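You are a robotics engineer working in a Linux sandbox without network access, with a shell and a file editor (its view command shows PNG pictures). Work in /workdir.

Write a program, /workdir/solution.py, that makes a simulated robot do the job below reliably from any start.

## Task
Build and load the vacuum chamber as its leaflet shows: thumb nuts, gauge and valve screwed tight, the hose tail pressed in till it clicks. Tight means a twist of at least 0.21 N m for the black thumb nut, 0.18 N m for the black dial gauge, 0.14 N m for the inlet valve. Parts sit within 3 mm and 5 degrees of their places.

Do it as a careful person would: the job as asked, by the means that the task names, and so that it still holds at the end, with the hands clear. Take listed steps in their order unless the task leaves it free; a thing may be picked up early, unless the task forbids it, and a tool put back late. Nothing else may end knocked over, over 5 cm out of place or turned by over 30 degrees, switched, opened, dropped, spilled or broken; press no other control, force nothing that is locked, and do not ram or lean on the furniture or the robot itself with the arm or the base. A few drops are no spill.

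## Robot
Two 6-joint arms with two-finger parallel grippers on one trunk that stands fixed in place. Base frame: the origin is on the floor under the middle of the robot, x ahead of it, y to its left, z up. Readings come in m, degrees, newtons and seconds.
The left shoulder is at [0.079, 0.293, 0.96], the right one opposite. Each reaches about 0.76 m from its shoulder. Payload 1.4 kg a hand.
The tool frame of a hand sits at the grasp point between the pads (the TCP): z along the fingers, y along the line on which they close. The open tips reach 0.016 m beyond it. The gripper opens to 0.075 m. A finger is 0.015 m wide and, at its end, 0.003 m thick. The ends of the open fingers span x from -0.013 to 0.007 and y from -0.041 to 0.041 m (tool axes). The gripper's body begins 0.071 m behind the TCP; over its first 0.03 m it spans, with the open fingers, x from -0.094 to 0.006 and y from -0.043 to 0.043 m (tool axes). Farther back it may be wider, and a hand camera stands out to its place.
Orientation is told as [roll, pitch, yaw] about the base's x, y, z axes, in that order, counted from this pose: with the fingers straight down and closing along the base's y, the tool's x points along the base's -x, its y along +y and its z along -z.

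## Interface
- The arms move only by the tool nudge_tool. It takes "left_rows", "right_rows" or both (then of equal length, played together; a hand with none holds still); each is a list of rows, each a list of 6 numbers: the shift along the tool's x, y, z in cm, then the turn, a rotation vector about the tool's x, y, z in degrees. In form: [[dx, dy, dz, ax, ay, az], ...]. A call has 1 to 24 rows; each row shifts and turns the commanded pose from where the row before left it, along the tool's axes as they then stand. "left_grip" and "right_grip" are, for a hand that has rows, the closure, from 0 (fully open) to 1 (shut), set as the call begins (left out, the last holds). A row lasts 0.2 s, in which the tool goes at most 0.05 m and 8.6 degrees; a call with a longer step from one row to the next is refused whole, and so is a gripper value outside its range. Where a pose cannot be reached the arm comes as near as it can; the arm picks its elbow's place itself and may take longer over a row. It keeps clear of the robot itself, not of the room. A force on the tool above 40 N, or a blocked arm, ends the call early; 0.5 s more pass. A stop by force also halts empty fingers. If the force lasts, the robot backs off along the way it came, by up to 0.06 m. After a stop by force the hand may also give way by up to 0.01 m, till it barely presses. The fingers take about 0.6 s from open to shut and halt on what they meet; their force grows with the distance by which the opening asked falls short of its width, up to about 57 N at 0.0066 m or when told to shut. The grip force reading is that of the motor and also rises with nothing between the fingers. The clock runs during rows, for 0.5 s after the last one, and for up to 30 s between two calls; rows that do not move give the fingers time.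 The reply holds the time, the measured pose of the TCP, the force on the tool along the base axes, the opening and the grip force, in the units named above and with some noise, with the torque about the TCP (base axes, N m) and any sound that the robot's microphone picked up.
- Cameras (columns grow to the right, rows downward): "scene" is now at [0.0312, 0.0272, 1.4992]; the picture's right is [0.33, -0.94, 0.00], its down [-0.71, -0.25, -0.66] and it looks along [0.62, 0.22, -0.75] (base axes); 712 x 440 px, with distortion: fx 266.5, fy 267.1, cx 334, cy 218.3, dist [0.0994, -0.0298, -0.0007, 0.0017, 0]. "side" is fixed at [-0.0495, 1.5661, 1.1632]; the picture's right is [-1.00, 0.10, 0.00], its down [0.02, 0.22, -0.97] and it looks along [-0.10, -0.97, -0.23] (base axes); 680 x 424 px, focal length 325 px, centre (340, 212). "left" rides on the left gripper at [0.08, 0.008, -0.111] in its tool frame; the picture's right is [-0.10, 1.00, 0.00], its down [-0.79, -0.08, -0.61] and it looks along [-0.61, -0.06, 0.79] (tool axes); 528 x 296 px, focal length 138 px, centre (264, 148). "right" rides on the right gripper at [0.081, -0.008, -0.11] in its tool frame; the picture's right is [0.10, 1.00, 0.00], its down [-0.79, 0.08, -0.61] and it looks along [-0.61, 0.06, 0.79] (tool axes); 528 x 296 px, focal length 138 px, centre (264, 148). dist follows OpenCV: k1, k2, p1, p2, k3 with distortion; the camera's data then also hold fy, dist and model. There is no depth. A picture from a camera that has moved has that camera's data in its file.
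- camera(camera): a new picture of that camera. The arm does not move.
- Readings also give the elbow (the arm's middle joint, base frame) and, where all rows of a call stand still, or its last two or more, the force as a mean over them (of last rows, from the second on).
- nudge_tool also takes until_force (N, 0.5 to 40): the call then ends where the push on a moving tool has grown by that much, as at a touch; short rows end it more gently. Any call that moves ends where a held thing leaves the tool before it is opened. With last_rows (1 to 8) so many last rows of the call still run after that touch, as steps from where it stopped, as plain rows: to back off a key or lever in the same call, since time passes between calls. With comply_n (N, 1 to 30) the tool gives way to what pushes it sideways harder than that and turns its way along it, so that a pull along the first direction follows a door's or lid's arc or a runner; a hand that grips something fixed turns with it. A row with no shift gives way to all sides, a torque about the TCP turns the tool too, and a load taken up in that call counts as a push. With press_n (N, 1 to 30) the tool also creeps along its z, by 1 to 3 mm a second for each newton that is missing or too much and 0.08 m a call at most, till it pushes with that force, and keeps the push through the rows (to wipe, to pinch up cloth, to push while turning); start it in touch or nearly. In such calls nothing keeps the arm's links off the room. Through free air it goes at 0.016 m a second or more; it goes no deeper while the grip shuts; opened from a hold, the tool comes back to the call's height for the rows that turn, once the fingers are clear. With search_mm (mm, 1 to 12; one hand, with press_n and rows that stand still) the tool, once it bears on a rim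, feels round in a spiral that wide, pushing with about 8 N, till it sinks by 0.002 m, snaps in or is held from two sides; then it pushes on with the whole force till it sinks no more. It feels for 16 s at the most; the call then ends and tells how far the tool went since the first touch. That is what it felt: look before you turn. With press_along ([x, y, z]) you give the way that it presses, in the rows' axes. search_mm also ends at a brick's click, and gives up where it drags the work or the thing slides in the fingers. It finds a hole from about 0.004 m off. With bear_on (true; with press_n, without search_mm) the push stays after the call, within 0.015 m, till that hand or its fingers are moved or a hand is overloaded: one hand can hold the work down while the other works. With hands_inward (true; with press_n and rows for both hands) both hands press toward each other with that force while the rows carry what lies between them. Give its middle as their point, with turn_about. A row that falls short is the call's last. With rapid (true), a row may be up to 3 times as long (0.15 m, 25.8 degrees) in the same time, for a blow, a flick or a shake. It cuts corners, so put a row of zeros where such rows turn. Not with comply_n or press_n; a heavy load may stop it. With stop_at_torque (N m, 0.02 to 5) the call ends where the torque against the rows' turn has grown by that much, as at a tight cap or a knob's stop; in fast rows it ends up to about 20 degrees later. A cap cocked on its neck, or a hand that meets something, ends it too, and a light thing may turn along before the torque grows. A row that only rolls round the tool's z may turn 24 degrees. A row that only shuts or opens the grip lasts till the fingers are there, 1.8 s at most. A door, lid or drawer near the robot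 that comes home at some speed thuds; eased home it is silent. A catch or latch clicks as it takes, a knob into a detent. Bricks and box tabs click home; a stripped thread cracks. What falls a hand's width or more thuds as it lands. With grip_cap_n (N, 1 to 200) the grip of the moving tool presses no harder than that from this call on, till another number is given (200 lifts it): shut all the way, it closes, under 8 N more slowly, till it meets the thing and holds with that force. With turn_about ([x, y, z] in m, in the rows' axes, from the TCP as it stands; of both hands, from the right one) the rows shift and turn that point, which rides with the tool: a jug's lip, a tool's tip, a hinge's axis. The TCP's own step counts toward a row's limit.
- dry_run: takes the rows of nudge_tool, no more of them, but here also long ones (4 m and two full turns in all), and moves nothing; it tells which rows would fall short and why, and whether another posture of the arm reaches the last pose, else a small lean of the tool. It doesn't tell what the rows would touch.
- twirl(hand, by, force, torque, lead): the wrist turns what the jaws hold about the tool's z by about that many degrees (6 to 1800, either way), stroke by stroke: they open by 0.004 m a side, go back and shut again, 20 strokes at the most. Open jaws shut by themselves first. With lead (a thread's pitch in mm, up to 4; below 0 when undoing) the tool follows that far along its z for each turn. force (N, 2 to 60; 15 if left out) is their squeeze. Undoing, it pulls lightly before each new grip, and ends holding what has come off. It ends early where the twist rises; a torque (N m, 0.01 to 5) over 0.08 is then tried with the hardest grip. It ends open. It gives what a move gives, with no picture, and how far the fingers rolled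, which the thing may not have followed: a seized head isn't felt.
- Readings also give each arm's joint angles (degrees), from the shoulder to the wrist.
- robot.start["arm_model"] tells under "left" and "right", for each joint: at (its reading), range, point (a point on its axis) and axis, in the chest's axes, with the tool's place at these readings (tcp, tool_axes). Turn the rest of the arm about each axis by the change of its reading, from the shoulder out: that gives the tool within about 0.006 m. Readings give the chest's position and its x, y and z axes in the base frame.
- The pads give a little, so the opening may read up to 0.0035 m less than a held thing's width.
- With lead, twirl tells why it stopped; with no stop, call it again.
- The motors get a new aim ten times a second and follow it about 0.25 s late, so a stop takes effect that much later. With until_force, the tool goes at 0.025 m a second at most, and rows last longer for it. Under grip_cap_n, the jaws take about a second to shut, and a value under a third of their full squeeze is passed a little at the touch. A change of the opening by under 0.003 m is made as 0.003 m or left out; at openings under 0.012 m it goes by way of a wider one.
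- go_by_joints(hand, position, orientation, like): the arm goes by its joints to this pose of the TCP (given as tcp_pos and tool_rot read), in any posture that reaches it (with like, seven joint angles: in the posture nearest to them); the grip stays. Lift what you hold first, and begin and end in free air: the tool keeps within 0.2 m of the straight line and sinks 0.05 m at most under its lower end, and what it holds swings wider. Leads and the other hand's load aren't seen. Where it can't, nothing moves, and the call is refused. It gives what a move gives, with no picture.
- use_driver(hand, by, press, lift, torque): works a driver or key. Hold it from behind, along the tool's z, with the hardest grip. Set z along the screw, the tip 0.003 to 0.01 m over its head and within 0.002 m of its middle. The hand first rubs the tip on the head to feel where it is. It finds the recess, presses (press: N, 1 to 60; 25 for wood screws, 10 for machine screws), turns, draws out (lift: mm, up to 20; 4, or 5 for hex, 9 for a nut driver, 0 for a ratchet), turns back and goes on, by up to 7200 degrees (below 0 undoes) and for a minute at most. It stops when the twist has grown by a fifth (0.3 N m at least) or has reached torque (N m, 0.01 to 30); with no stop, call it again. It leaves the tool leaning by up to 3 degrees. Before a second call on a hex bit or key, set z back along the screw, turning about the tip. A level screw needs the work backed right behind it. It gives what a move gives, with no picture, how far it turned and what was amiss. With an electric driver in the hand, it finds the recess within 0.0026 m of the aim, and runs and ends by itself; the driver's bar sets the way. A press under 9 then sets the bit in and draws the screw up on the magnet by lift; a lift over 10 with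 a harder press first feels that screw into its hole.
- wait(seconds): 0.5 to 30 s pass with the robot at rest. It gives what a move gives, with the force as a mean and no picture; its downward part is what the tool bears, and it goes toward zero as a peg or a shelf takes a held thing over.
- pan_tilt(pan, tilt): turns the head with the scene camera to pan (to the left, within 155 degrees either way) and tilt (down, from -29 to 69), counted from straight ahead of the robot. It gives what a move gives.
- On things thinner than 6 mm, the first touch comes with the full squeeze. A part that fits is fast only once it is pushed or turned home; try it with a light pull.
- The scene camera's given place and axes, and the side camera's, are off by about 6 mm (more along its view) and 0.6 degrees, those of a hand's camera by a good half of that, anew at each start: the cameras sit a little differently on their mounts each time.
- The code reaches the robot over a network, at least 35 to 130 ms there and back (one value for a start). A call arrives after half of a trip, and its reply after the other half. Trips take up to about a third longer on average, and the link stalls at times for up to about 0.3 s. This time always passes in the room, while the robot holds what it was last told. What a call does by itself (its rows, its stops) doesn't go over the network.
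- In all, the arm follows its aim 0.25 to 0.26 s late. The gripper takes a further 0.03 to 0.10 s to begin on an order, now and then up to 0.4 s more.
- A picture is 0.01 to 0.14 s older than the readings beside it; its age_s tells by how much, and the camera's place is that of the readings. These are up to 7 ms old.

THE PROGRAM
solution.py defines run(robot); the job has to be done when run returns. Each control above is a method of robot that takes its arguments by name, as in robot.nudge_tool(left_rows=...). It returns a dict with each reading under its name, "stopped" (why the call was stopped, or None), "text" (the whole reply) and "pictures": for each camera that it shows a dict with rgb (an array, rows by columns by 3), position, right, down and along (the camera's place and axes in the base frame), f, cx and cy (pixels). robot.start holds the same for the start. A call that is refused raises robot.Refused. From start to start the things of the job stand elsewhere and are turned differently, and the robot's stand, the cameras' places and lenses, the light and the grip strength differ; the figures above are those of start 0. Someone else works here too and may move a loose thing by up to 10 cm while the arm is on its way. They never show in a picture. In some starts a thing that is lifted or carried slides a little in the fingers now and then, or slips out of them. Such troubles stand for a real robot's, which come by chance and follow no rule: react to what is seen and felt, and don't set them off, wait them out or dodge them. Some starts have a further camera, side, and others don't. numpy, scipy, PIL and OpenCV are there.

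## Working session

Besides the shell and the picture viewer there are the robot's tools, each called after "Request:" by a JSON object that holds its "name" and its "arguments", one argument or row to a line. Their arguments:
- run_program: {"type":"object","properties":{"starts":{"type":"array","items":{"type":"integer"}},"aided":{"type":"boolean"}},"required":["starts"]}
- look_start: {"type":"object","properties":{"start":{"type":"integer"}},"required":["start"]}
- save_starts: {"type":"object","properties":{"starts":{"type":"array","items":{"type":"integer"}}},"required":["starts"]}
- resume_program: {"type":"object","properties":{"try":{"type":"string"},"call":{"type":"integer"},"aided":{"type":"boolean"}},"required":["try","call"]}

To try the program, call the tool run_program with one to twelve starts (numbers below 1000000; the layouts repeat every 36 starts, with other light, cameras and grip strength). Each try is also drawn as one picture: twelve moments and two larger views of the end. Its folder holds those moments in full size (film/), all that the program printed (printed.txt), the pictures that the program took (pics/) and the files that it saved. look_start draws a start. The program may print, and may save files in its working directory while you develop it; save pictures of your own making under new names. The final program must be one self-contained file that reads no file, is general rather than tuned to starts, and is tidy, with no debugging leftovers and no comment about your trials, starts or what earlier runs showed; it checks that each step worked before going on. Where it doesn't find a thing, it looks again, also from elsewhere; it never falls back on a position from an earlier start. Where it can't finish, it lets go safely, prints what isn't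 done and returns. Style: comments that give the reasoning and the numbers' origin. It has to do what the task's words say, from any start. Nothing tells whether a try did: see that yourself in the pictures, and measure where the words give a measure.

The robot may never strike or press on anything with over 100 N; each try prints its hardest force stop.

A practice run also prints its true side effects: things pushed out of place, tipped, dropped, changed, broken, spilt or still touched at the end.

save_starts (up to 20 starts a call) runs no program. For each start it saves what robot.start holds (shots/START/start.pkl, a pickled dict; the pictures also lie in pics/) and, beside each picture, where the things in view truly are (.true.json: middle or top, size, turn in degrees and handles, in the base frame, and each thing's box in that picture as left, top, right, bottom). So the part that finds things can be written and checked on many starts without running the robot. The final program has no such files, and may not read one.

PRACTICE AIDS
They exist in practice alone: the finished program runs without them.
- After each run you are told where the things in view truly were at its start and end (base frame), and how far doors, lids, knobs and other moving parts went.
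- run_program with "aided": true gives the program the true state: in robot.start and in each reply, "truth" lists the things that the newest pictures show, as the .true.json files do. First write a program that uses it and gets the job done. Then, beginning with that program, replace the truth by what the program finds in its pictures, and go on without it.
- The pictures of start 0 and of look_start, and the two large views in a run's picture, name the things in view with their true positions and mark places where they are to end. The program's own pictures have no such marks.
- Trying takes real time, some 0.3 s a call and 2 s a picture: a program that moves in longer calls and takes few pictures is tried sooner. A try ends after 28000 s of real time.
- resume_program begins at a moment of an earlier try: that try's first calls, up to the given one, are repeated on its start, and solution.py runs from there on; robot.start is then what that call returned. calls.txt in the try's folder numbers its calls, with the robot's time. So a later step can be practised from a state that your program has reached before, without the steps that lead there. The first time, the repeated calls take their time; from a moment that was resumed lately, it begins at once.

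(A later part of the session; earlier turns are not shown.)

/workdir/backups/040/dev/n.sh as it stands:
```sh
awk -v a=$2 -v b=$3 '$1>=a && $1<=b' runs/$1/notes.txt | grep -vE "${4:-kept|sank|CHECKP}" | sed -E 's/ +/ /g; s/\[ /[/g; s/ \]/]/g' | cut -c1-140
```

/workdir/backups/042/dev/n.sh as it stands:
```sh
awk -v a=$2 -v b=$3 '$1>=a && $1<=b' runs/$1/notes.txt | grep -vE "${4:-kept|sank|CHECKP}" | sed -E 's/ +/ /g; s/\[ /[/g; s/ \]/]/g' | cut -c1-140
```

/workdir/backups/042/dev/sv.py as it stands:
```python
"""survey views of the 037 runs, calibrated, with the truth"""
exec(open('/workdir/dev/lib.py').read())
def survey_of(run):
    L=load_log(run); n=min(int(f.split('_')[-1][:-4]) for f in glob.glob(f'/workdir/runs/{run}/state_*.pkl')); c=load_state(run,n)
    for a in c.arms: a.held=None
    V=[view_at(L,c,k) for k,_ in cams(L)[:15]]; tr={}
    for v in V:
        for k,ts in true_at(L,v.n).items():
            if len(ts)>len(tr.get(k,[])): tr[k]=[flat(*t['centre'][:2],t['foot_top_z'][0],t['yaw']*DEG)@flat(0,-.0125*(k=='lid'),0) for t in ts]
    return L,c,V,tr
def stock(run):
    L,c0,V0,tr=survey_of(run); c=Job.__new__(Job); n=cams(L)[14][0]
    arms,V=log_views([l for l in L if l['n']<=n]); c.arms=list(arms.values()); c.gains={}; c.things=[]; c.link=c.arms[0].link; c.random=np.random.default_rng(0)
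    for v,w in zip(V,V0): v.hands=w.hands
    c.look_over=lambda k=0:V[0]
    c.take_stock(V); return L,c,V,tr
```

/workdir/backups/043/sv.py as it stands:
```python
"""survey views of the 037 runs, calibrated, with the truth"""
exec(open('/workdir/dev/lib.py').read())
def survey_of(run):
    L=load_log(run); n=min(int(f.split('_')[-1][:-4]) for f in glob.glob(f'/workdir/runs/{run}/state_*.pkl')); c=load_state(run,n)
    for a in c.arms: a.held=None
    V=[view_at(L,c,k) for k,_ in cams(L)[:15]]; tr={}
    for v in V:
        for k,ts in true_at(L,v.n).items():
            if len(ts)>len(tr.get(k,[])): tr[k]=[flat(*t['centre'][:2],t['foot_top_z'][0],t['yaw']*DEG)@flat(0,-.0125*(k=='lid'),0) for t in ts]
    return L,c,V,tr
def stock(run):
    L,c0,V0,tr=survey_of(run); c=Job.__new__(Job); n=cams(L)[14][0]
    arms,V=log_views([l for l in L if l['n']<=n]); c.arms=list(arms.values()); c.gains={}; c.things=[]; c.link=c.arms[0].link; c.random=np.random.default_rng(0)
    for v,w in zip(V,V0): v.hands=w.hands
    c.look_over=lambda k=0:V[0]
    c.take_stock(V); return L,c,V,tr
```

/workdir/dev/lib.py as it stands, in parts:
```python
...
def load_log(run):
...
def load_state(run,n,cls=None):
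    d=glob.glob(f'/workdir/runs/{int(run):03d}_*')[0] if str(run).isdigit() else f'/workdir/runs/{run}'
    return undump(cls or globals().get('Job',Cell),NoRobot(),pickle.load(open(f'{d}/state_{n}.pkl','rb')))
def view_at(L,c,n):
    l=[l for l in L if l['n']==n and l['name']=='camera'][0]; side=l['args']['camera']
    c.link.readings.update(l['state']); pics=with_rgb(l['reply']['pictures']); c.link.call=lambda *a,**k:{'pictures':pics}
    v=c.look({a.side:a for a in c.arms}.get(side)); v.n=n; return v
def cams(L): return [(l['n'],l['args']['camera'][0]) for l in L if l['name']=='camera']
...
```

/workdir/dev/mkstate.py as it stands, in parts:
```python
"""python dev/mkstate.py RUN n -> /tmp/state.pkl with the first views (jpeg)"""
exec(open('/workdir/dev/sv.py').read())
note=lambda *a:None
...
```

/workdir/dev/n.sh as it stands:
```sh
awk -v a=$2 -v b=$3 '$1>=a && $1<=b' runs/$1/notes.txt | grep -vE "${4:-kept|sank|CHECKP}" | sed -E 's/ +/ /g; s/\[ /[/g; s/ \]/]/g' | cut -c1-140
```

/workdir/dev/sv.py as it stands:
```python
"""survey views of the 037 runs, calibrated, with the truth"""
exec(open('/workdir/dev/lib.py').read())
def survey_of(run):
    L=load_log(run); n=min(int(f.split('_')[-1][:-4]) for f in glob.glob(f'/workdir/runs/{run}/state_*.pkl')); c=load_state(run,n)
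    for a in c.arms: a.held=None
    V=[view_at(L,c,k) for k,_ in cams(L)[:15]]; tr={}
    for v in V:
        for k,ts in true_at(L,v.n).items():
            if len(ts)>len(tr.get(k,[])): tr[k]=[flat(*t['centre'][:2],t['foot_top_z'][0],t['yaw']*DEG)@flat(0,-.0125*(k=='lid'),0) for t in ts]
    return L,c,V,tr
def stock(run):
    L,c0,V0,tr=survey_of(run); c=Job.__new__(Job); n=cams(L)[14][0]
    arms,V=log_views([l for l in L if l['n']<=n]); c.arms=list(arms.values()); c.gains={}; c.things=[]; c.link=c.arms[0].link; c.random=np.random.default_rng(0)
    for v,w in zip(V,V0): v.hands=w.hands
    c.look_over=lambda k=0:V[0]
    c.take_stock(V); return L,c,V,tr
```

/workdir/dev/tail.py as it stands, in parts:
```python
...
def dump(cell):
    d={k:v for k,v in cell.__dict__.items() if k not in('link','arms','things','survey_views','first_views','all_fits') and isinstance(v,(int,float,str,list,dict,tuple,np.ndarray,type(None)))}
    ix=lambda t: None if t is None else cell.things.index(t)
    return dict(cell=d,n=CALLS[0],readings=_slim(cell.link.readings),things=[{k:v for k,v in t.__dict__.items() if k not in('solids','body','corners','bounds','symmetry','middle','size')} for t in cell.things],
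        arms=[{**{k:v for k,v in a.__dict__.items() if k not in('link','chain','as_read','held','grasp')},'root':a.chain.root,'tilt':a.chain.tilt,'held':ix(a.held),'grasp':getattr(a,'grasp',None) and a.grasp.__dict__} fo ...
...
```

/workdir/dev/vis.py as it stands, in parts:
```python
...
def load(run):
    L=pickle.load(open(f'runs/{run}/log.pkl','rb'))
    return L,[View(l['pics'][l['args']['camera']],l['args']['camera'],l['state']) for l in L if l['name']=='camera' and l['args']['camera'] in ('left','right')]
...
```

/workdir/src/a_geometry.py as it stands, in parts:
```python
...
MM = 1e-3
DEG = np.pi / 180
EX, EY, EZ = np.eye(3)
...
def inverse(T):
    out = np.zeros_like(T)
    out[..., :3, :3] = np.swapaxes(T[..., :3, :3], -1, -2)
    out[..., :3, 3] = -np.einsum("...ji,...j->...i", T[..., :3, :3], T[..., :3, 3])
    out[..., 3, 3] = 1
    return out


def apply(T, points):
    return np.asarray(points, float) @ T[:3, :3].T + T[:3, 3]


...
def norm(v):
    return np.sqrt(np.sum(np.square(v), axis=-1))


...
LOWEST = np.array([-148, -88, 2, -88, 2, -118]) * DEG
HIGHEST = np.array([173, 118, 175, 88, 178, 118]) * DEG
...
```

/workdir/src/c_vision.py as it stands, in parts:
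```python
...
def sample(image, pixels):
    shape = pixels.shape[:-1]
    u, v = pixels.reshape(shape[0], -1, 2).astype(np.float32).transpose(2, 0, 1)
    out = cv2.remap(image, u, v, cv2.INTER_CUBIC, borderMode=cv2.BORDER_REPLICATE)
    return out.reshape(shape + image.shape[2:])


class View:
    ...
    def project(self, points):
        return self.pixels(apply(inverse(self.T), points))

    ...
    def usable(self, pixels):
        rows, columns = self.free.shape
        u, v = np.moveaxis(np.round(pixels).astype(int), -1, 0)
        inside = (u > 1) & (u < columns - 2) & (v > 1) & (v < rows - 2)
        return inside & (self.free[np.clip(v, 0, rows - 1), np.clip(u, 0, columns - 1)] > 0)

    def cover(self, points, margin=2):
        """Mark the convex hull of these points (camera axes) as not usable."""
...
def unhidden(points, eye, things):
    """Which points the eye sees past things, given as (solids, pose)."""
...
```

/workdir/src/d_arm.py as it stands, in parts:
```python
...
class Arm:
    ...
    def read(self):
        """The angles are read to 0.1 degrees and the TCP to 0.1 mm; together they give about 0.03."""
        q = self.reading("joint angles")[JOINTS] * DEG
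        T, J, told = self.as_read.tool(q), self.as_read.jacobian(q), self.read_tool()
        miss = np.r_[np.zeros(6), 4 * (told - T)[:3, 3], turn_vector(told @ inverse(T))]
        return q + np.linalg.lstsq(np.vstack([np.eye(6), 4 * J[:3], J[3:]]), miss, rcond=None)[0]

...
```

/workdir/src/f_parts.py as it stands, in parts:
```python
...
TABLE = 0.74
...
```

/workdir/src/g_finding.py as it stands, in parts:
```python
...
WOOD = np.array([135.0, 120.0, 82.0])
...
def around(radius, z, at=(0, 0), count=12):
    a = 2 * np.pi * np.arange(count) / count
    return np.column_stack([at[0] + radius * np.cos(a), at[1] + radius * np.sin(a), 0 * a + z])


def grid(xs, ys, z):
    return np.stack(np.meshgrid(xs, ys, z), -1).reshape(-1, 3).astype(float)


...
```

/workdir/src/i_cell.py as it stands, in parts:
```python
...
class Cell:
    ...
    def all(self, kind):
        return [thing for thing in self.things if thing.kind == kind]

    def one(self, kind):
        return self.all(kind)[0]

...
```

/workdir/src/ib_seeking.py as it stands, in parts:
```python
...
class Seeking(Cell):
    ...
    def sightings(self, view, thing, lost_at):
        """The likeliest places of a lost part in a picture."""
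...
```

View /tmp/m.png

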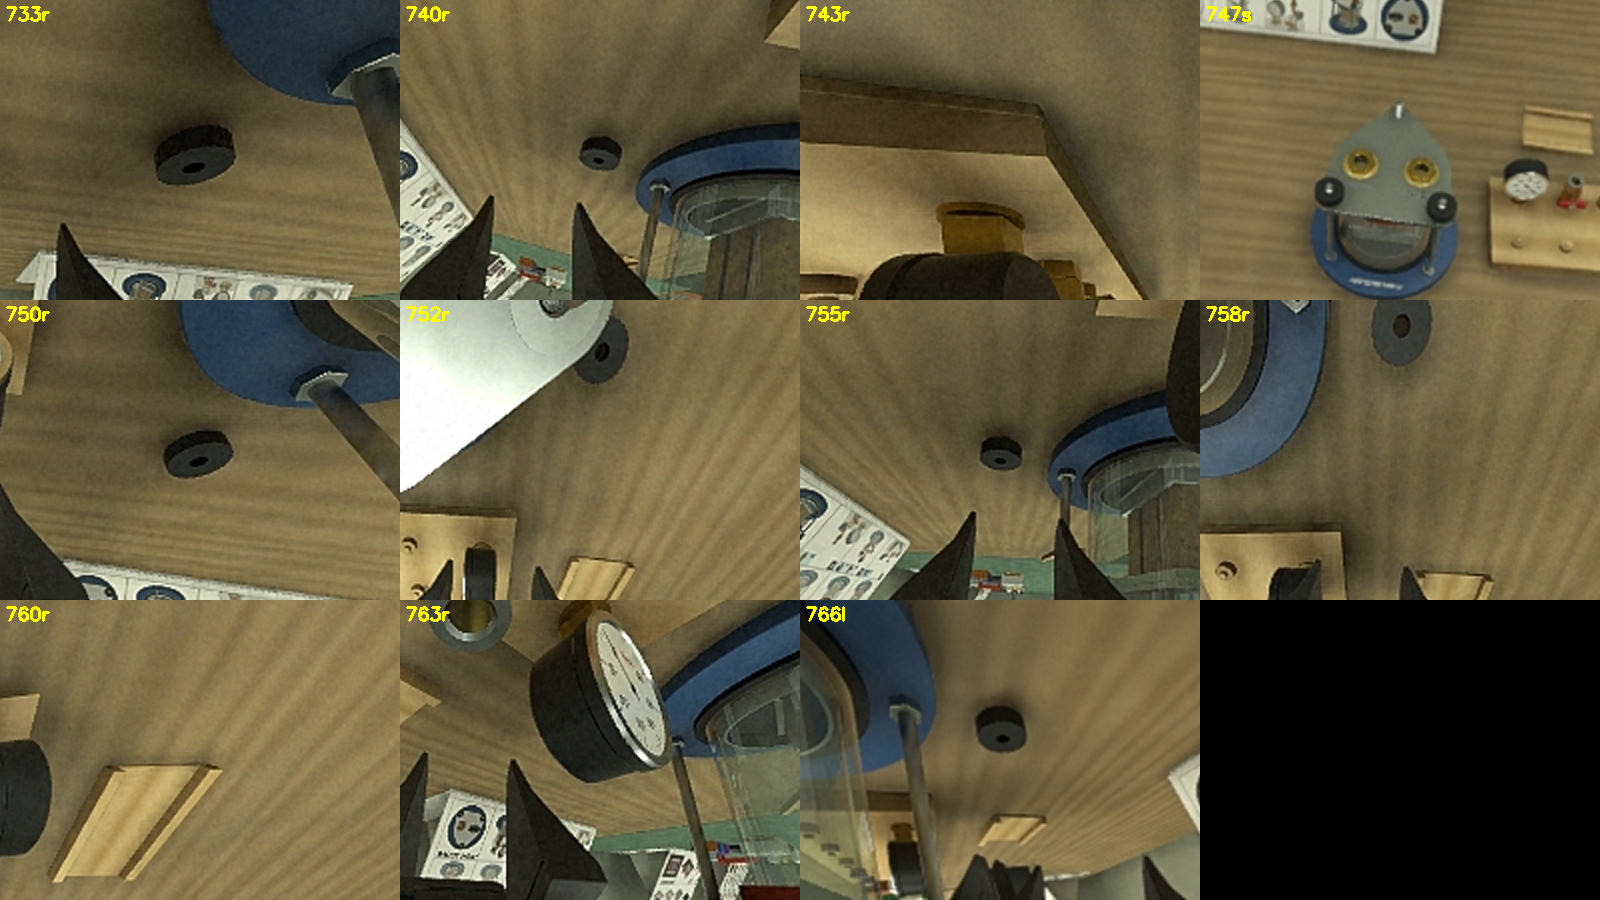

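```bash
cd /workdir && bash dev/n.sh 045_start75 733 800 "stops so|jogged|sank|anchor|CHECK" | sed 's/np.float64//g; s/array//g' | grep -v "^.... *watch" | cut -c1-150 | head -30; cat > /tmp/t2.py <<'EOF'
exec(open('/workdir/dev/sv.py').read())
run='045_start75'; _n=note; note=lambda *a:None; L,c0,V0,tr=stock(run); c=load_state(run,733); c.first_views=V0
def note(*a): print(str(a).replace('np.float64','').replace('array',''))
t=[t for t in c.all('nut') if not t.fitted][0]
for view, gone in itertools.product(c.first_views, c.things):
    if norm((gone.T - gone.first_T)[:3, 3]) > 20 * MM: view.cover(apply(inverse(view.T) @ gone.first_T, gone.corners), 3)
for n,s in cams(L):
    if 732<n<770: print(n,end=' '); c.sightings(view_at(L,c,n),t,t.T[:3,3])
EOF
python /tmp/t2.py
```

```text
 733 sight nut [17.07 -3.63 0.48] 5.00 0.16 0.81
 733 FAILED the nut is not where it was
 743 inspected nut [636.27 -113.32 740.] 0.02 [626.7 -92.8 753.6] yaw -135.4 tilt 90.0
 747 sightings [((-0.25), ([520., -147., 759.])), ((-0.18), ([637., -117., 740.])), ((-0.14), (
 752 inspected nut [520. -147. 758.62] 0.39 [529.8 -169.5 776.5] yaw 149.7 tilt 104.9
 758 inspected nut [637. -117. 740.] 0.39 [529.8 -169.5 776.5] yaw 149.7 tilt 104.9
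 763 inspected nut [499. -141. 740.] 0.39 [529.8 -169.5 776.5] yaw 149.7 tilt 104.9
 766 sightings [((-0.26), ([574., -138., 740.])), ((-0.25), ([517., -138., 740.])), ((-0.24), (
 772 inspected nut [574. -138. 740.] 0.39 [529.8 -169.5 776.5] yaw 149.7 tilt 104.9
 776 inspected nut [517. -138. 740.] 0.39 [529.8 -169.5 776.5] yaw 149.7 tilt 104.9
 781 inspected nut [601. -129. 740.] 0.39 [529.8 -169.5 776.5] yaw 149.7 tilt 104.9
 783 sightings [((-0.21), ([694., -120., 740.])), ((-0.18), ([715., -144., 740.])), ((-0.16), (
 788 inspected nut [694. -120. 740.] 0.39 [529.8 -169.5 776.5] yaw 149.7 tilt 104.9
 792 inspected nut [715. -144. 740.] 0.39 [529.8 -169.5 776.5] yaw 149.7 tilt 104.9
 796 inspected nut [751. -168. 740.] 0.39 [529.8 -169.5 776.5] yaw 149.7 tilt 104.9
 796 PLAN nut right 1.12 36.00 30.00
 798 sight nut [1.77 -4.66 0.33] -5.00 0.18 0.81
 798 FAILED the nut is not where it was
733 ('  sightings', [((-0.35), ([559., -75., 740.])), ((-0.22), ([586., -84., 740.])), ((-0.2), ([616., -84., 740.]))])
740 ('  sightings', [((-0.31), ([547., -87., 740.])), ((-0.25), ([ 523., -105.,  740.])), ((-0.2), ([ 541., -162.,  759.]))])
743 ('  sightings', [((-0.26), ([ 622., -138.,  740.])), ((-0.21), ([ 637., -111.,  740.])), ((-0.21), ([ 652., -141.,  740.]))])
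747 ('  sightings', [((-0.25), ([ 520., -147.,  759.])), ((-0.18), ([ 637., -117.,  740.])), ((-0.14), ([ 499., -141.,  740.]))])
750 ('  sightings', [((-0.29), ([553., -78., 740.])), ((-0.28), ([ 616., -144.,  740.])), ((-0.26), ([736., -57., 740.]))])
752 ('  sightings', [((-0.29), ([553., -78., 740.])), ((-0.16), ([580., -66., 740.])), ((-0.15), ([712., -45., 740.]))])
755 ('  sightings', [((-0.32), ([541., -93., 740.])), ((-0.22), ([562., -72., 740.])), ((-0.22), ([ 808., -105.,  740.]))])
758 ('  sightings', [((-0.2), ([ 586., -120.,  740.])), ((-0.18), ([715., -90., 740.])), ((-0.17), ([550., -69., 740.]))])
760 ('  sightings', [((-0.12), ([ 514., -150.,  759.])), ((-0.11), ([ 637., -168.,  740.])), ((-0.1), ([ 634., -129.,  740.]))])
763 ('  sightings', [((-0.3), ([ 607., -138.,  740.])), ((-0.27), ([ 514., -201.,  759.])), ((-0.25), ([742., -57., 740.]))])
766 ('  sightings', [((-0.26), ([ 574., -138.,  740.])), ((-0.25), ([ 517., -138.,  740.])), ((-0.24), ([ 601., -129.,  740.]))])
```

```bash
cd /workdir && cat > /tmp/t3.py <<'EOF'
exec(open('/workdir/dev/sv.py').read())
note=lambda *a:None; np.set_printoptions(precision=2)
def logc(v,px):
    if not len(px): return np.zeros((0,3))
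    r,g,b=np.log((sample(cv2.GaussianBlur(v.rgb*v.gains,(0,0),.6),px).clip(0)+3)/(WOOD+3)).T
    return np.column_stack([(r+g+b)/3,r-g,b-(r+g)/2])
out={}
for s in (75,76,78,79,85,86,88,89,90,94,95):
    run=f'045_start{s}'; L,c,V,tr=survey_of(run); C=cams(L)
    later=[view_at(L,c,n) for n,cam in C[15:120:6] if cam!='s']
    for v in V+later:
        cam='hand' if v.arm else 'head'
        P=grid(np.arange(.4,.75,.02),np.arange(-.3,.5,.02),TABLE); P=P[unhidden(P,v.T[:3,3],[(t.solids,t.T) for t in c.things])]; px=v.project(P); out.setdefault(('table',cam if v in V else 'near'),[]).append(logc(v,px[v.usable(px)]))
        px=v.project(apply(c.one('tray').T,grid(np.arange(-130,140,10),(25,35,-20),18)*MM)); out.setdefault(('tray',cam if v in V else 'near'),[]).append(logc(v,px[v.usable(px)]))
        if v in V:
          for t in c.things:
            if t.on_tray and (not v.arm or norm(v.T[:3,3]-t.T[:3,3])<.4):
                P=apply(t.T,around(8,3) *MM if t.kind in('ring','washer') else np.outer(np.linspace(.25,.9,8)*t.bounds[1][2],EZ)); px=v.project(P); out.setdefault((t.kind,cam),[]).append(logc(v,px[v.usable(px)]))
for k in sorted(out):
    x=np.vstack(out[k]); print(k,len(x),*[np.percentile(x[:,i],[10,50,90]) for i in range(3)])
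pickle.dump({k:np.vstack(x) for k,x in out.items()},open('/tmp/cols.pkl','wb'))
EOF
python /tmp/t3.py; bash dev/n.sh 045_start94 405 560 "stops so|jogged|sank|watch|sightings" | cut -c1-150 | awk '{k=$2; if(k=="inspected"){r=$0; sub(/^[^\]]*\]/,"",r); if(r!=prev) print; prev=r} else {prev=""; print}}' | head -50
```

```text
('blank', 'hand') 445 [-0.5   0.06  0.41] [0.09 0.15 0.22] [-0.5  -0.3  -0.16]
('blank', 'head') 264 [-0.09  0.1   0.37] [0.09 0.12 0.16] [-0.31 -0.25 -0.16]
('gauge', 'hand') 279 [-1.23 -0.51  0.53] [-0.16 -0.12 -0.05] [0.09 0.26 0.33]
('gauge', 'head') 88 [-0.67  0.46  0.61] [-0.17 -0.12 -0.1 ] [0.24 0.28 0.33]
('ring', 'hand') 707 [-0.09  0.09  0.27] [-0.27 -0.09  0.01] [0.22 0.42 0.64]
('ring', 'head') 264 [-0.06  0.09  0.19] [-0.24 -0.16 -0.09] [0.28 0.42 0.55]
('table', 'hand') 57182 [-0.29  0.    0.15] [-0.18  0.01  0.05] [-0.12 -0.06  0.37]
('table', 'head') 5804 [-0.26 -0.    0.11] [-0.15  0.01  0.03] [-0.09 -0.04  0.31]
('table', 'near') 54805 [-0.32 -0.01  0.14] [-0.13  0.02  0.06] [-0.14 -0.07  0.2 ]
('tail', 'hand') 225 [-0.7  -0.41  0.01] [0.1  0.2  0.26] [-1.23 -0.9  -0.51]
('tail', 'head') 88 [-0.51 -0.38 -0.18] [0.1  0.18 0.22] [-1.13 -0.88 -0.6 ]
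('tray', 'hand') 8422 [0.24 0.37 0.48] [0.   0.03 0.07] [-0.17 -0.1  -0.05]
('tray', 'head') 891 [0.28 0.4  0.48] [-0.01  0.02  0.05] [-0.14 -0.08 -0.03]
('tray', 'near') 6710 [-0.19  0.31  0.45] [-0.05  0.02  0.06] [-0.18 -0.1   0.07]
('valve', 'hand') 262 [-0.76 -0.26  0.13] [-0.09  0.1   0.3 ] [-1.06 -0.21  0.17]
('valve', 'head') 88 [-0.7  -0.25  0.12] [-0.08  0.14  0.42] [-0.71 -0.1   0.12]
('washer', 'hand') 1452 [0.02 0.31 0.67] [-0.14 -0.1  -0.03] [0.05 0.21 0.32]
('washer', 'head') 396 [0.28 0.38 0.59] [-0.14 -0.11 -0.07] [0.15 0.22 0.3 ]
 406 anchor right [0.16 2. 0.82] [0.48 0.37 -0.43] 0.81 0.36
 406 anchor left [0.31 -0.41 2.25] [0.16 0.48 -0.04] 0.77 0.33
 406 held [0.17 0.09 -0.27] [-0.37 -0.07 0.07] 0.54 0.47 0.78 26.60
 406 miss [0.8 0.82] -0.36 askew 0.61 above 9.72
 412 anchor right [0.19 1.41 -0.18] [0.34 0.42 -0.41] 0.82 0.37
 412 anchor left [0.4 -0.58 1.89] [0.03 0.37 -0.05] 0.74 0.30
 412 held [0.46 -0.09 -0.34] [0.1 -0.18 -0.28] 0.56 0.55 0.79 26.60
 412 miss [-0.04 -0.16] 0.25 askew 0.33 above 6.85
 417 under 1.08 at [0.02 -0.08 -0.05] [0.3 0.26]
 420 anchor right [0.06 1.98 0.46] [0.47 0.3 -0.34] 0.80 0.37
 420 anchor left [0.78 -1.05 1.22] [-0.19 0.13 -0.11] 0.74 0.27
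 420 held [-1.23 -0.17 0.98] [0.27 0.29 0.09] 0.57 0.38 0.82 26.60
 420 miss [0.59 1.39] 0.04 askew 0.31 above 3.32
 427 under 5.26 at [0.11 0.19 0.06] [-0.41 -0.22]
 428 down [-0.91 -0.53 0.15] [-0.09 0.08 -0.02]
 430 ~ right hand out of reach, approached as far as the arm can: row 1 (row 1: the arm can't take that pose from this posture; short by 0.0
 430 FAILED the right arm was stopped: out of reach
 430 CHECKPOINT failed lid wall 1236 clock 803.60
 436 anchor right [-0.63 1.47 -0.02] [0.26 0.32 0.14] 0.48 0.36
 436 held [0.84 -0.23 -0.91] [-0.02 0.05 0.59] 0.17 0.12 0.72 33.50
 437 FAILED the lid meets something on its way down
 437 CHECKPOINT failed lid wall 1251 clock 815.40
 449 PLAN lid right 3.50 47.00 26.00
 451 sight lid [15.43 29.42 -0.04] 5.95 0.21 0.73
 451 FAILED the lid is not where it was
 451 CHECKPOINT failed lid wall 1272 clock 845.90
 459 inspected lid [651.88 -74.03 740.] 0.22 [707.6 -34.8 773.7] yaw 28.9 tilt 65.1
 468 inspected lid [423. 96. 752.95] 0.31 [482.7 79.2 757.3] yaw 33.9 tilt 31.5
 497 inspected lid [819. 294. 740.] 0.43 [805. 237. 751.] yaw 177.9 tilt 1.1
 497 PLAN lid right 3.50 47.00 26.00
 500 sight lid [7.13 22.31 -0.51] 7.95 0.17 0.81
 500 FAILED the lid is not where it was
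 500 CHECKPOINT failed lid wall 1433 clock 1021.10
 507 inspected lid [651.88 -74.03 740.] 0.11 [712.1 -55.6 752.7] yaw -151.4 tilt 1.6
 516 inspected lid [423. 96. 752.95] 0.40 [415.4 85.4 763.6] yaw -85.5 tilt 14.1
 546 PLAN lid right 3.50 47.00 26.00
 549 sight lid [12.99 24.74 -0.22] 0.05 0.18 0.79
 549 FAILED the lid is not where it was
 549 CHECKPOINT failed lid wall 1610 clock 1201.90
 556 inspected lid [651.88 -74.03 740.] 0.06 [701.7 -11.9 751.6] yaw 12.6 tilt 1.6
```

```bash
cd /workdir && grep -h "out of reach, appr" runs/04[35]*/notes.txt | cut -c1-420; python - <<'EOF'
exec(open('/workdir/dev/lib.py').read())
for run,ns in (('045_start94',(427,428,429,430,431)),('045_start79',(842,843,844,845))):
    L=load_log(run)
    for l in L:
        if l['n'] in ns: print(l['n'],l['name'],len(l['args'].get('right_rows',[])),l['args'].get('right_rows',[0])[0],l['args'].get('right_grip'),l['state']['right_joint angles'],l['state']['right_opening'])
    print([j['range'] for j in pickle.load(open('shots/1/start.pkl','rb'))['arm_model']['right']['joints']] if run=='045_start94' else '')
print(LOWEST/DEG,HIGHEST/DEG)
EOF
bash dev/n.sh 045_start79 836 860 "stops so|jogged|sank|watch|anchor|~" | cut -c1-150; cat src/m_screwing.py
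```

```text
 844    ~ right hand out of reach, approached as far as the arm can: row 1 (row 1: the arm can't take that pose from this posture; short by 0.015 m and 2.0 degrees)
 430    ~ right hand out of reach, approached as far as the arm can: row 1 (row 1: the arm can't take that pose from this posture; short by 0.0 m and 4.0 degrees)
427 nudge_tool 7 [1.11, -0.08, 1.54, 0.43, 2.16, -0.26] 1.0 [46.3, 41.2, 0.0, 64.6, 47.7, 94.9, 9.3] 0.0266
428 nudge_tool 12 [0.27, 0.0, 0.48, -0.01, -0.01, -0.01] 1.0 [46.4, 41.0, 0.0, 70.4, 41.5, 95.0, 9.4] 0.0266
429 nudge_tool 1 [-1.35, 0.22, -1.12, -0.4, -2.09, 0.37] 1.0 [46.3, 41.1, 0.0, 70.3, 41.6, 94.9, 9.4] 0.0266
430 nudge_tool 2 [0.0, 0.0, 0.0, 0.0, 0.0, 0.0] 0.5466666666666666 [46.4, 41.1, 0.0, 70.3, 41.6, 95.0, 9.3] 0.0335
431 nudge_tool 0 0 None [46.4, 41.1, 0.0, 70.3, 41.6, 95.0, 9.3] 0.0335
 843 target [-0.7 0.85 -0.8] 0.83 0.88
 843 held [0.98 0.04 0.72] [0.13 1.57 -0.01] 0.62 0.31 0.43 19.00
 843 miss [-14.4 -13.5] -0.02 askew 4.38 above 0.15
 844 FAILED the right arm was stopped: out of reach
 844 CHECKPOINT failed ring wall 3591 clock 1753.30
 849 target [-0.3 -0.14 -0.11] 0.97 0.82
 849 held [-2.04 -0.16 3.92] [0.01 -1.05 -0.] 0.55 0.00 0.40 19.00
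 850 CHECKPOINT over ring wall 3605 clock 1760.90
 852 target [-0.54 0.39 -1.] 0.85 0.82
 852 held [0.02 -0.04 0.18] [0. 0.03 -0.] 0.54 0.51 0.40 19.00
 852 miss [-1.02 -0.1] 0.01 askew 0.15 above 14.59
 858 target [0.81 0.26 0.29] 0.54 0.76
 858 SLID
 858 held [2.24 -0.14 -4.65] [-0.14 16.74 0.02] 0.65 0.15 0.42 19.00
 858 miss [-0.19 -1.25] -0.09 askew 16.09 above -0.21


# ---------------------------------------------------------------------------
# Screwing and pressing. With the fingers upright the arms hardly reach the lid, so the
# hand stays leaned and circles the screw's axis, stroke by stroke.
# ---------------------------------------------------------------------------

TURNS = np.arange(-270, 271, 5) * DEG  # of the hand about a screw, counted from facing away from the shoulder
QUICK, SLOW = 16 * DEG, 7.5 * DEG  # per row
# N m. Turning freely, the joints' friction reads 0 to 0.11; so a reading this much over "tight" proves it.
SURE_TWIST, AIMED_TWIST = 0.16, 0.20


class Thread:
    """How a kind of part is screwed: the twist that makes it tight (N m) and how that grows on its seat (N m a
    degree), pitch and way from where the thread takes it to just over its seat (mm), its pinch, the opening to
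    swing back with (mm), and the turn after which its faces repeat (degrees; 0 for round)."""

    def __init__(self, tight, growth, pitch, way, pinch, opening, faces=0):
        self.tight, self.growth, self.pinch, self.faces = tight, growth / DEG, pinch, faces * DEG
        self.pitch, self.way, self.opening = pitch * MM / (2 * np.pi), way * MM, opening * MM


THREADS = {"nut": Thread(0.21, 0.007, 1.25, 7.1, (30, 4, 15), 52),
           "valve": Thread(0.14, 0.014, 1.3, 3.5, (19, 32, 43.7), 42),
           "gauge": Thread(0.18, 0.022, 1.3, 3.5, (22, 36, 52), 74, 90)}
RUNNING_SQUEEZE = 16  # N
BEAR_DOWN = pushing(-EZ, -EZ)


class Crank:
    """One arm's grip on an upright screw, and the range of turns that it can hold it at."""

    def __init__(self, arm, at, grip, space, opening):
        self.arm, self.grip, self.at, self.lead, self.squeeze = arm, grip, at.copy(), np.zeros(3), 0
        out = at[:2] - arm.chain.root[:2]
        angles = np.arctan2(out[1], out[0]) + TURNS - yaw_of(grip.T @ pose(FINGERS_DOWN))
        q = np.stack([self.joints(angles), self.joints(angles, LIFT * EZ)])
        able = arm.room(q).min(0) > 5 * DEG
        able[able] = space.clearance(q[0, able], opening) > 2 * MM
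        runs = [list(run) for good, run in itertools.groupby(range(len(angles)), lambda k: able[k]) if good]
        run = max(runs, key=lambda run: len(run) - 0.01 * abs(TURNS[run].mean()), default=[0])
        self.low, self.high = angles[run[0]], angles[run[-1]]
        self.span = self.high - self.low

    def joints(self, angles, shift=0.0):
        poses = np.tile(np.eye(4), (len(angles), 1, 1))
        poses[:, :3, :3], poses[:, :3, 3] = about(2, np.asarray(angles)), self.at + shift
        return self.arm.chain.solve(poses @ self.grip.T)

    @property
    def angle(self):
        middle = (self.low + self.high) / 2
        return middle + wrapped(yaw_of(self.arm.tool @ inverse(self.grip.T)) - middle)

    @property
    def point(self):
        return inverse(self.grip.T)[:3, 3]

    @property
    def off_axis(self):
        return apply(self.arm.tool, self.point) - self.at

    def swing(self, to, shift, step, **options):
        """Circle the axis to an angle, `step` a row, and end `shift` from it."""
        count = int(max(abs(to - self.angle) / step, norm(shift - self.off_axis) / (4 * MM))) + 2
        speed = np.minimum(np.minimum(np.arange(count) + 1, count - np.arange(count)), 2.0)
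        share = np.cumsum(speed) / speed.sum()
        path = self.joints(self.angle + share * (to - self.angle), self.off_axis + np.outer(share, shift - self.off_axis))
        if np.isnan(path).any():
            raise Failed(f"out of the {self.arm.side} arm's reach")
        self.arm.follow(path, at=self.point, rapid=True, **options)

    def swing_back(self, to, opening):
        """With open fingers. Each swing ends off the axis by much the same, so the next one is led by that."""
        self.arm.set_opening(opening)
        self.swing(to, self.lead, QUICK, wait=True)
        self.lead, self.squeeze = np.clip(self.lead - 0.6 * self.off_axis, -5 * MM, 5 * MM), 0
        self.centre(to)

    def centre(self, angle):
        lead = np.zeros(3)
        for _ in range(5):
            note("     off", self.off_axis * 1000, (self.angle - angle) / DEG)  #dev
            if norm(self.off_axis[:2]) > 4.5 * MM:
                self.swing(angle, lead, SLOW)
                lead = lead - 0.6 * self.off_axis
            elif abs(self.off_axis[2]) > 4 * MM:
                self.arm.swing_to(self.arm.tool[2, 3] - self.off_axis[2])
            else:
                return
        raise Failed(f"the {self.arm.side} hand does not get round the screw")


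class Screwing(Arranging):
    def best_crank(self, thing):
        thread, things = THREADS[thing.kind], self.standing([thing])
        cranks = [Crank(arm, thing.T[:3, 3], Grip((0, 0), 90 * DEG, lean, *thread.pinch), Space(arm, things), thread.opening)
                  for arm in self.arms for lean in LEANS[1:]]
        crank = max(cranks, key=lambda crank: min(crank.span, 200 * DEG) - abs(crank.grip.lean - 20 * DEG))
        if crank.span < max(thread.faces + 10 * DEG, 25 * DEG):
            raise Failed(f"neither hand can turn the {thing.kind}")
        return crank

    def start_angle(self, crank, thing):
        """The farthest back that the fingers can take a screw."""
        faces = THREADS[thing.kind].faces
        return crank.high - ((crank.high - yaw_of(thing.T)) % faces if faces else 0)

    def take_up(self, thing):
        """Bring the open fingers of the better hand round a screw."""
        crank, thread = self.best_crank(thing), THREADS[thing.kind]
        arm, angles = crank.arm, np.linspace(crank.low, crank.high, 7)
        note("CRANK", thing.kind, arm.side, crank.span / DEG, crank.grip.lean / DEG)  #dev
        self.make_room(arm, np.vstack([crank.joints(angles), crank.joints(angles, LIFT * EZ)]))
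        arm.set_opening(thread.opening)
        self.go(arm, crank.joints([self.start_angle(crank, thing)], LIFT * EZ)[0])
        view = self.look(arm)
        correction = self.anchored(view, self.one("base"))
        yaws = np.arange(-24, 25, 8) * DEG if thread.faces else [0]
        fit = max((self.fit([view], thing, (0.5, 0.5, 2, 0.5, 0.5, 5), thing.T @ flat(yaw=yaw)) for yaw in yaws),
                  key=lambda fit: fit.match - 0.3 * abs(yaw_of(fit.T @ inverse(thing.T))))
        note("  screw", (fit.T[:3, 3] - thing.T[:3, 3]) * 1000, turn_vector(fit.T @ inverse(thing.T)) / DEG, fit.match, fit.seen)  #dev
        if fit.match > 0.25 * thing.plainness:  # else the grip will tell whether it is there
            thing.T = flat(*thing.T[:3, 3], yaw_of(fit.T))
        crank.at = apply(inverse(correction), thing.T[:3, 3])
        crank.swing(self.start_angle(crank, thing), np.zeros(3), SLOW)
        crank.centre(self.start_angle(crank, thing))
        return crank

    def turn_by(self, crank, thing, angle, squeeze, step):
        """Turn a screw in by up to this angle, with a new grip if need be; returns the twist read at the end."""
        thread, arm = THREADS[thing.kind], crank.arm
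        if crank.angle - crank.low < min(angle, 20 * DEG):
            crank.swing_back(self.start_angle(crank, thing), thread.opening)
        start, closing = crank.angle, squeeze != crank.squeeze
        angle, crank.squeeze = min(angle, start - crank.low), squeeze
        sink = np.clip(thing.slack, 0, thread.pitch * angle)
        if closing and not arm.at_ease:
            arm.rest()
        arm.set_opening(0)
        try:
            crank.swing(start - angle, crank.off_axis * [1, 1, 0] - sink * EZ, step, push=BEAR_DOWN, wait=closing,
                        hold=2 if step == SLOW else 0, grip_cap_n=squeeze)
        finally:
            thing.T = lifted(thing.T, -sink) @ flat(yaw=crank.angle - start)
            thing.slack -= thread.pitch * (start - crank.angle)
            crank.at[2] -= sink
        note("   turned", thing.kind, (thread.way - thing.slack) / thread.pitch / DEG, "lag", (angle - start + crank.angle) / DEG, "Mz", arm.reading("moment")[2], "F", arm.reading("contact_force"), "off", crank.off_axis * 1000, arm.opening * 1000)  #dev
        if arm.opening < crank.grip.width - 5 * MM or norm(crank.off_axis[:2]) > 12 * MM:
            raise Failed(f"the fingers have slipped off the {thing.kind}")
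        if thread.faces:  # its faces lie against the pads
            thing.T = nearest_turn(flat(*thing.T[:3, 3], crank.angle), thing.T, round(2 * np.pi / thread.faces))
        return arm.reading("moment")[2]

    def screw(self, thing, tighten=True):
        """Run a screw down with a grip that would slip before the thread strips, then tighten it in short steps.

        Returns how far it was turned.
        """
        thread, crank, slack = THREADS[thing.kind], self.take_up(thing), thing.slack
        while thing.slack > thread.pitch * 20 * DEG:
            self.turn_by(crank, thing, thing.slack / thread.pitch, RUNNING_SQUEEZE, QUICK)
        while tighten:
            if thing.slack < -thread.way - 3 * MM:  # it may not have followed the light grip at all
                raise Failed(f"the {thing.kind} turns without getting tight")
            angle = np.clip((thread.tight + AIMED_TWIST - thing.twist) / thread.growth, 8 * DEG, 50 * DEG)
            thing.twist = self.turn_by(crank, thing, angle, FULL_SQUEEZE, SLOW)
            tighten = thing.twist < thread.tight + SURE_TWIST
        crank.arm.rest()
        crank.arm.grip(thread.opening)
        crank.arm.rise(LIFT)
        return (slack - thing.slack) / thread.pitch

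    def press_home(self, tail):
        """Press the hose tail, which stands in the valve, harder and harder till it clicks."""
        poses, *rest = self.on_table(tail)
        plan = best_plan(self.arms, tail, [(self.random.permutation(poses)[:12], *rest)])  # each try differs
        if not plan.arm:
            raise Failed("neither hand can press the hose tail")
        arm, point = plan.arm, (self.reach_for(plan, tail, side_room=6 * MM) @ inverse(plan.grip.T))[:3, 3]
        self.close_on(arm, tail, plan.grip)
        read, clicked = arm.read(), self.link.heard()
        for force in range(14, 51, 6):
            arm.bear(read, point, -force * EZ)
            clicked = self.link.heard("click", "snap")
            note("   press", force, (arm.chain.tool(arm.read()) - arm.chain.tool(read))[:3, 3] * 1000, arm.reading("contact_force"), arm.opening * 1000)  #dev
            if clicked or norm(arm.reading("contact_force")) > 32:  # the robot stops at 40 N
                break
        arm.bear(read, point, 0 * EZ)
        fast = clicked or self.stands_pull(arm, tail)
        arm.rest()
        arm.grip(20 * MM)
        arm.rise(LIFT + 10 * MM)
        if not fast:
            raise Failed("the hose tail does not click in")

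    def stands_pull(self, arm, tail):
        """Pull with so light a grip that the fingers slide up a tail that is fast; a loose one comes along."""
        other = self.other(arm)
        eyes = [arm] + [other] * self.watch(other, apply(tail.T, tail.corners), arm.tool @ arm.mount)
        arm.rest()
        arm.grip(16 * MM)
        arm.grip(0, grip_cap_n=2)
        arm.rise(8 * MM)
        views = [self.look(hand) for hand in eyes]
        for view in views:
            self.anchored(view, self.one("base"))
        home = self.one("valve").T @ pose(at=VALVE_TOP * MM * EZ)
        fit = max((self.fit(views, tail, (1, 1, 1, 2, 2, 1), lifted(home, by * MM), (2, 1.5, 1.5)) for by in range(0, 15, 2)),
                  key=lambda fit: fit.match)
        note("   pulled", (fit.T - home)[:3, 3] * 1000, fit.match)  #dev
        return fit.T[2, 3] - home[2, 3] < 2 * MMTraceback (most recent call last):
  File "<stdin>", line 6, in <module>
KeyError: 'joints'
```

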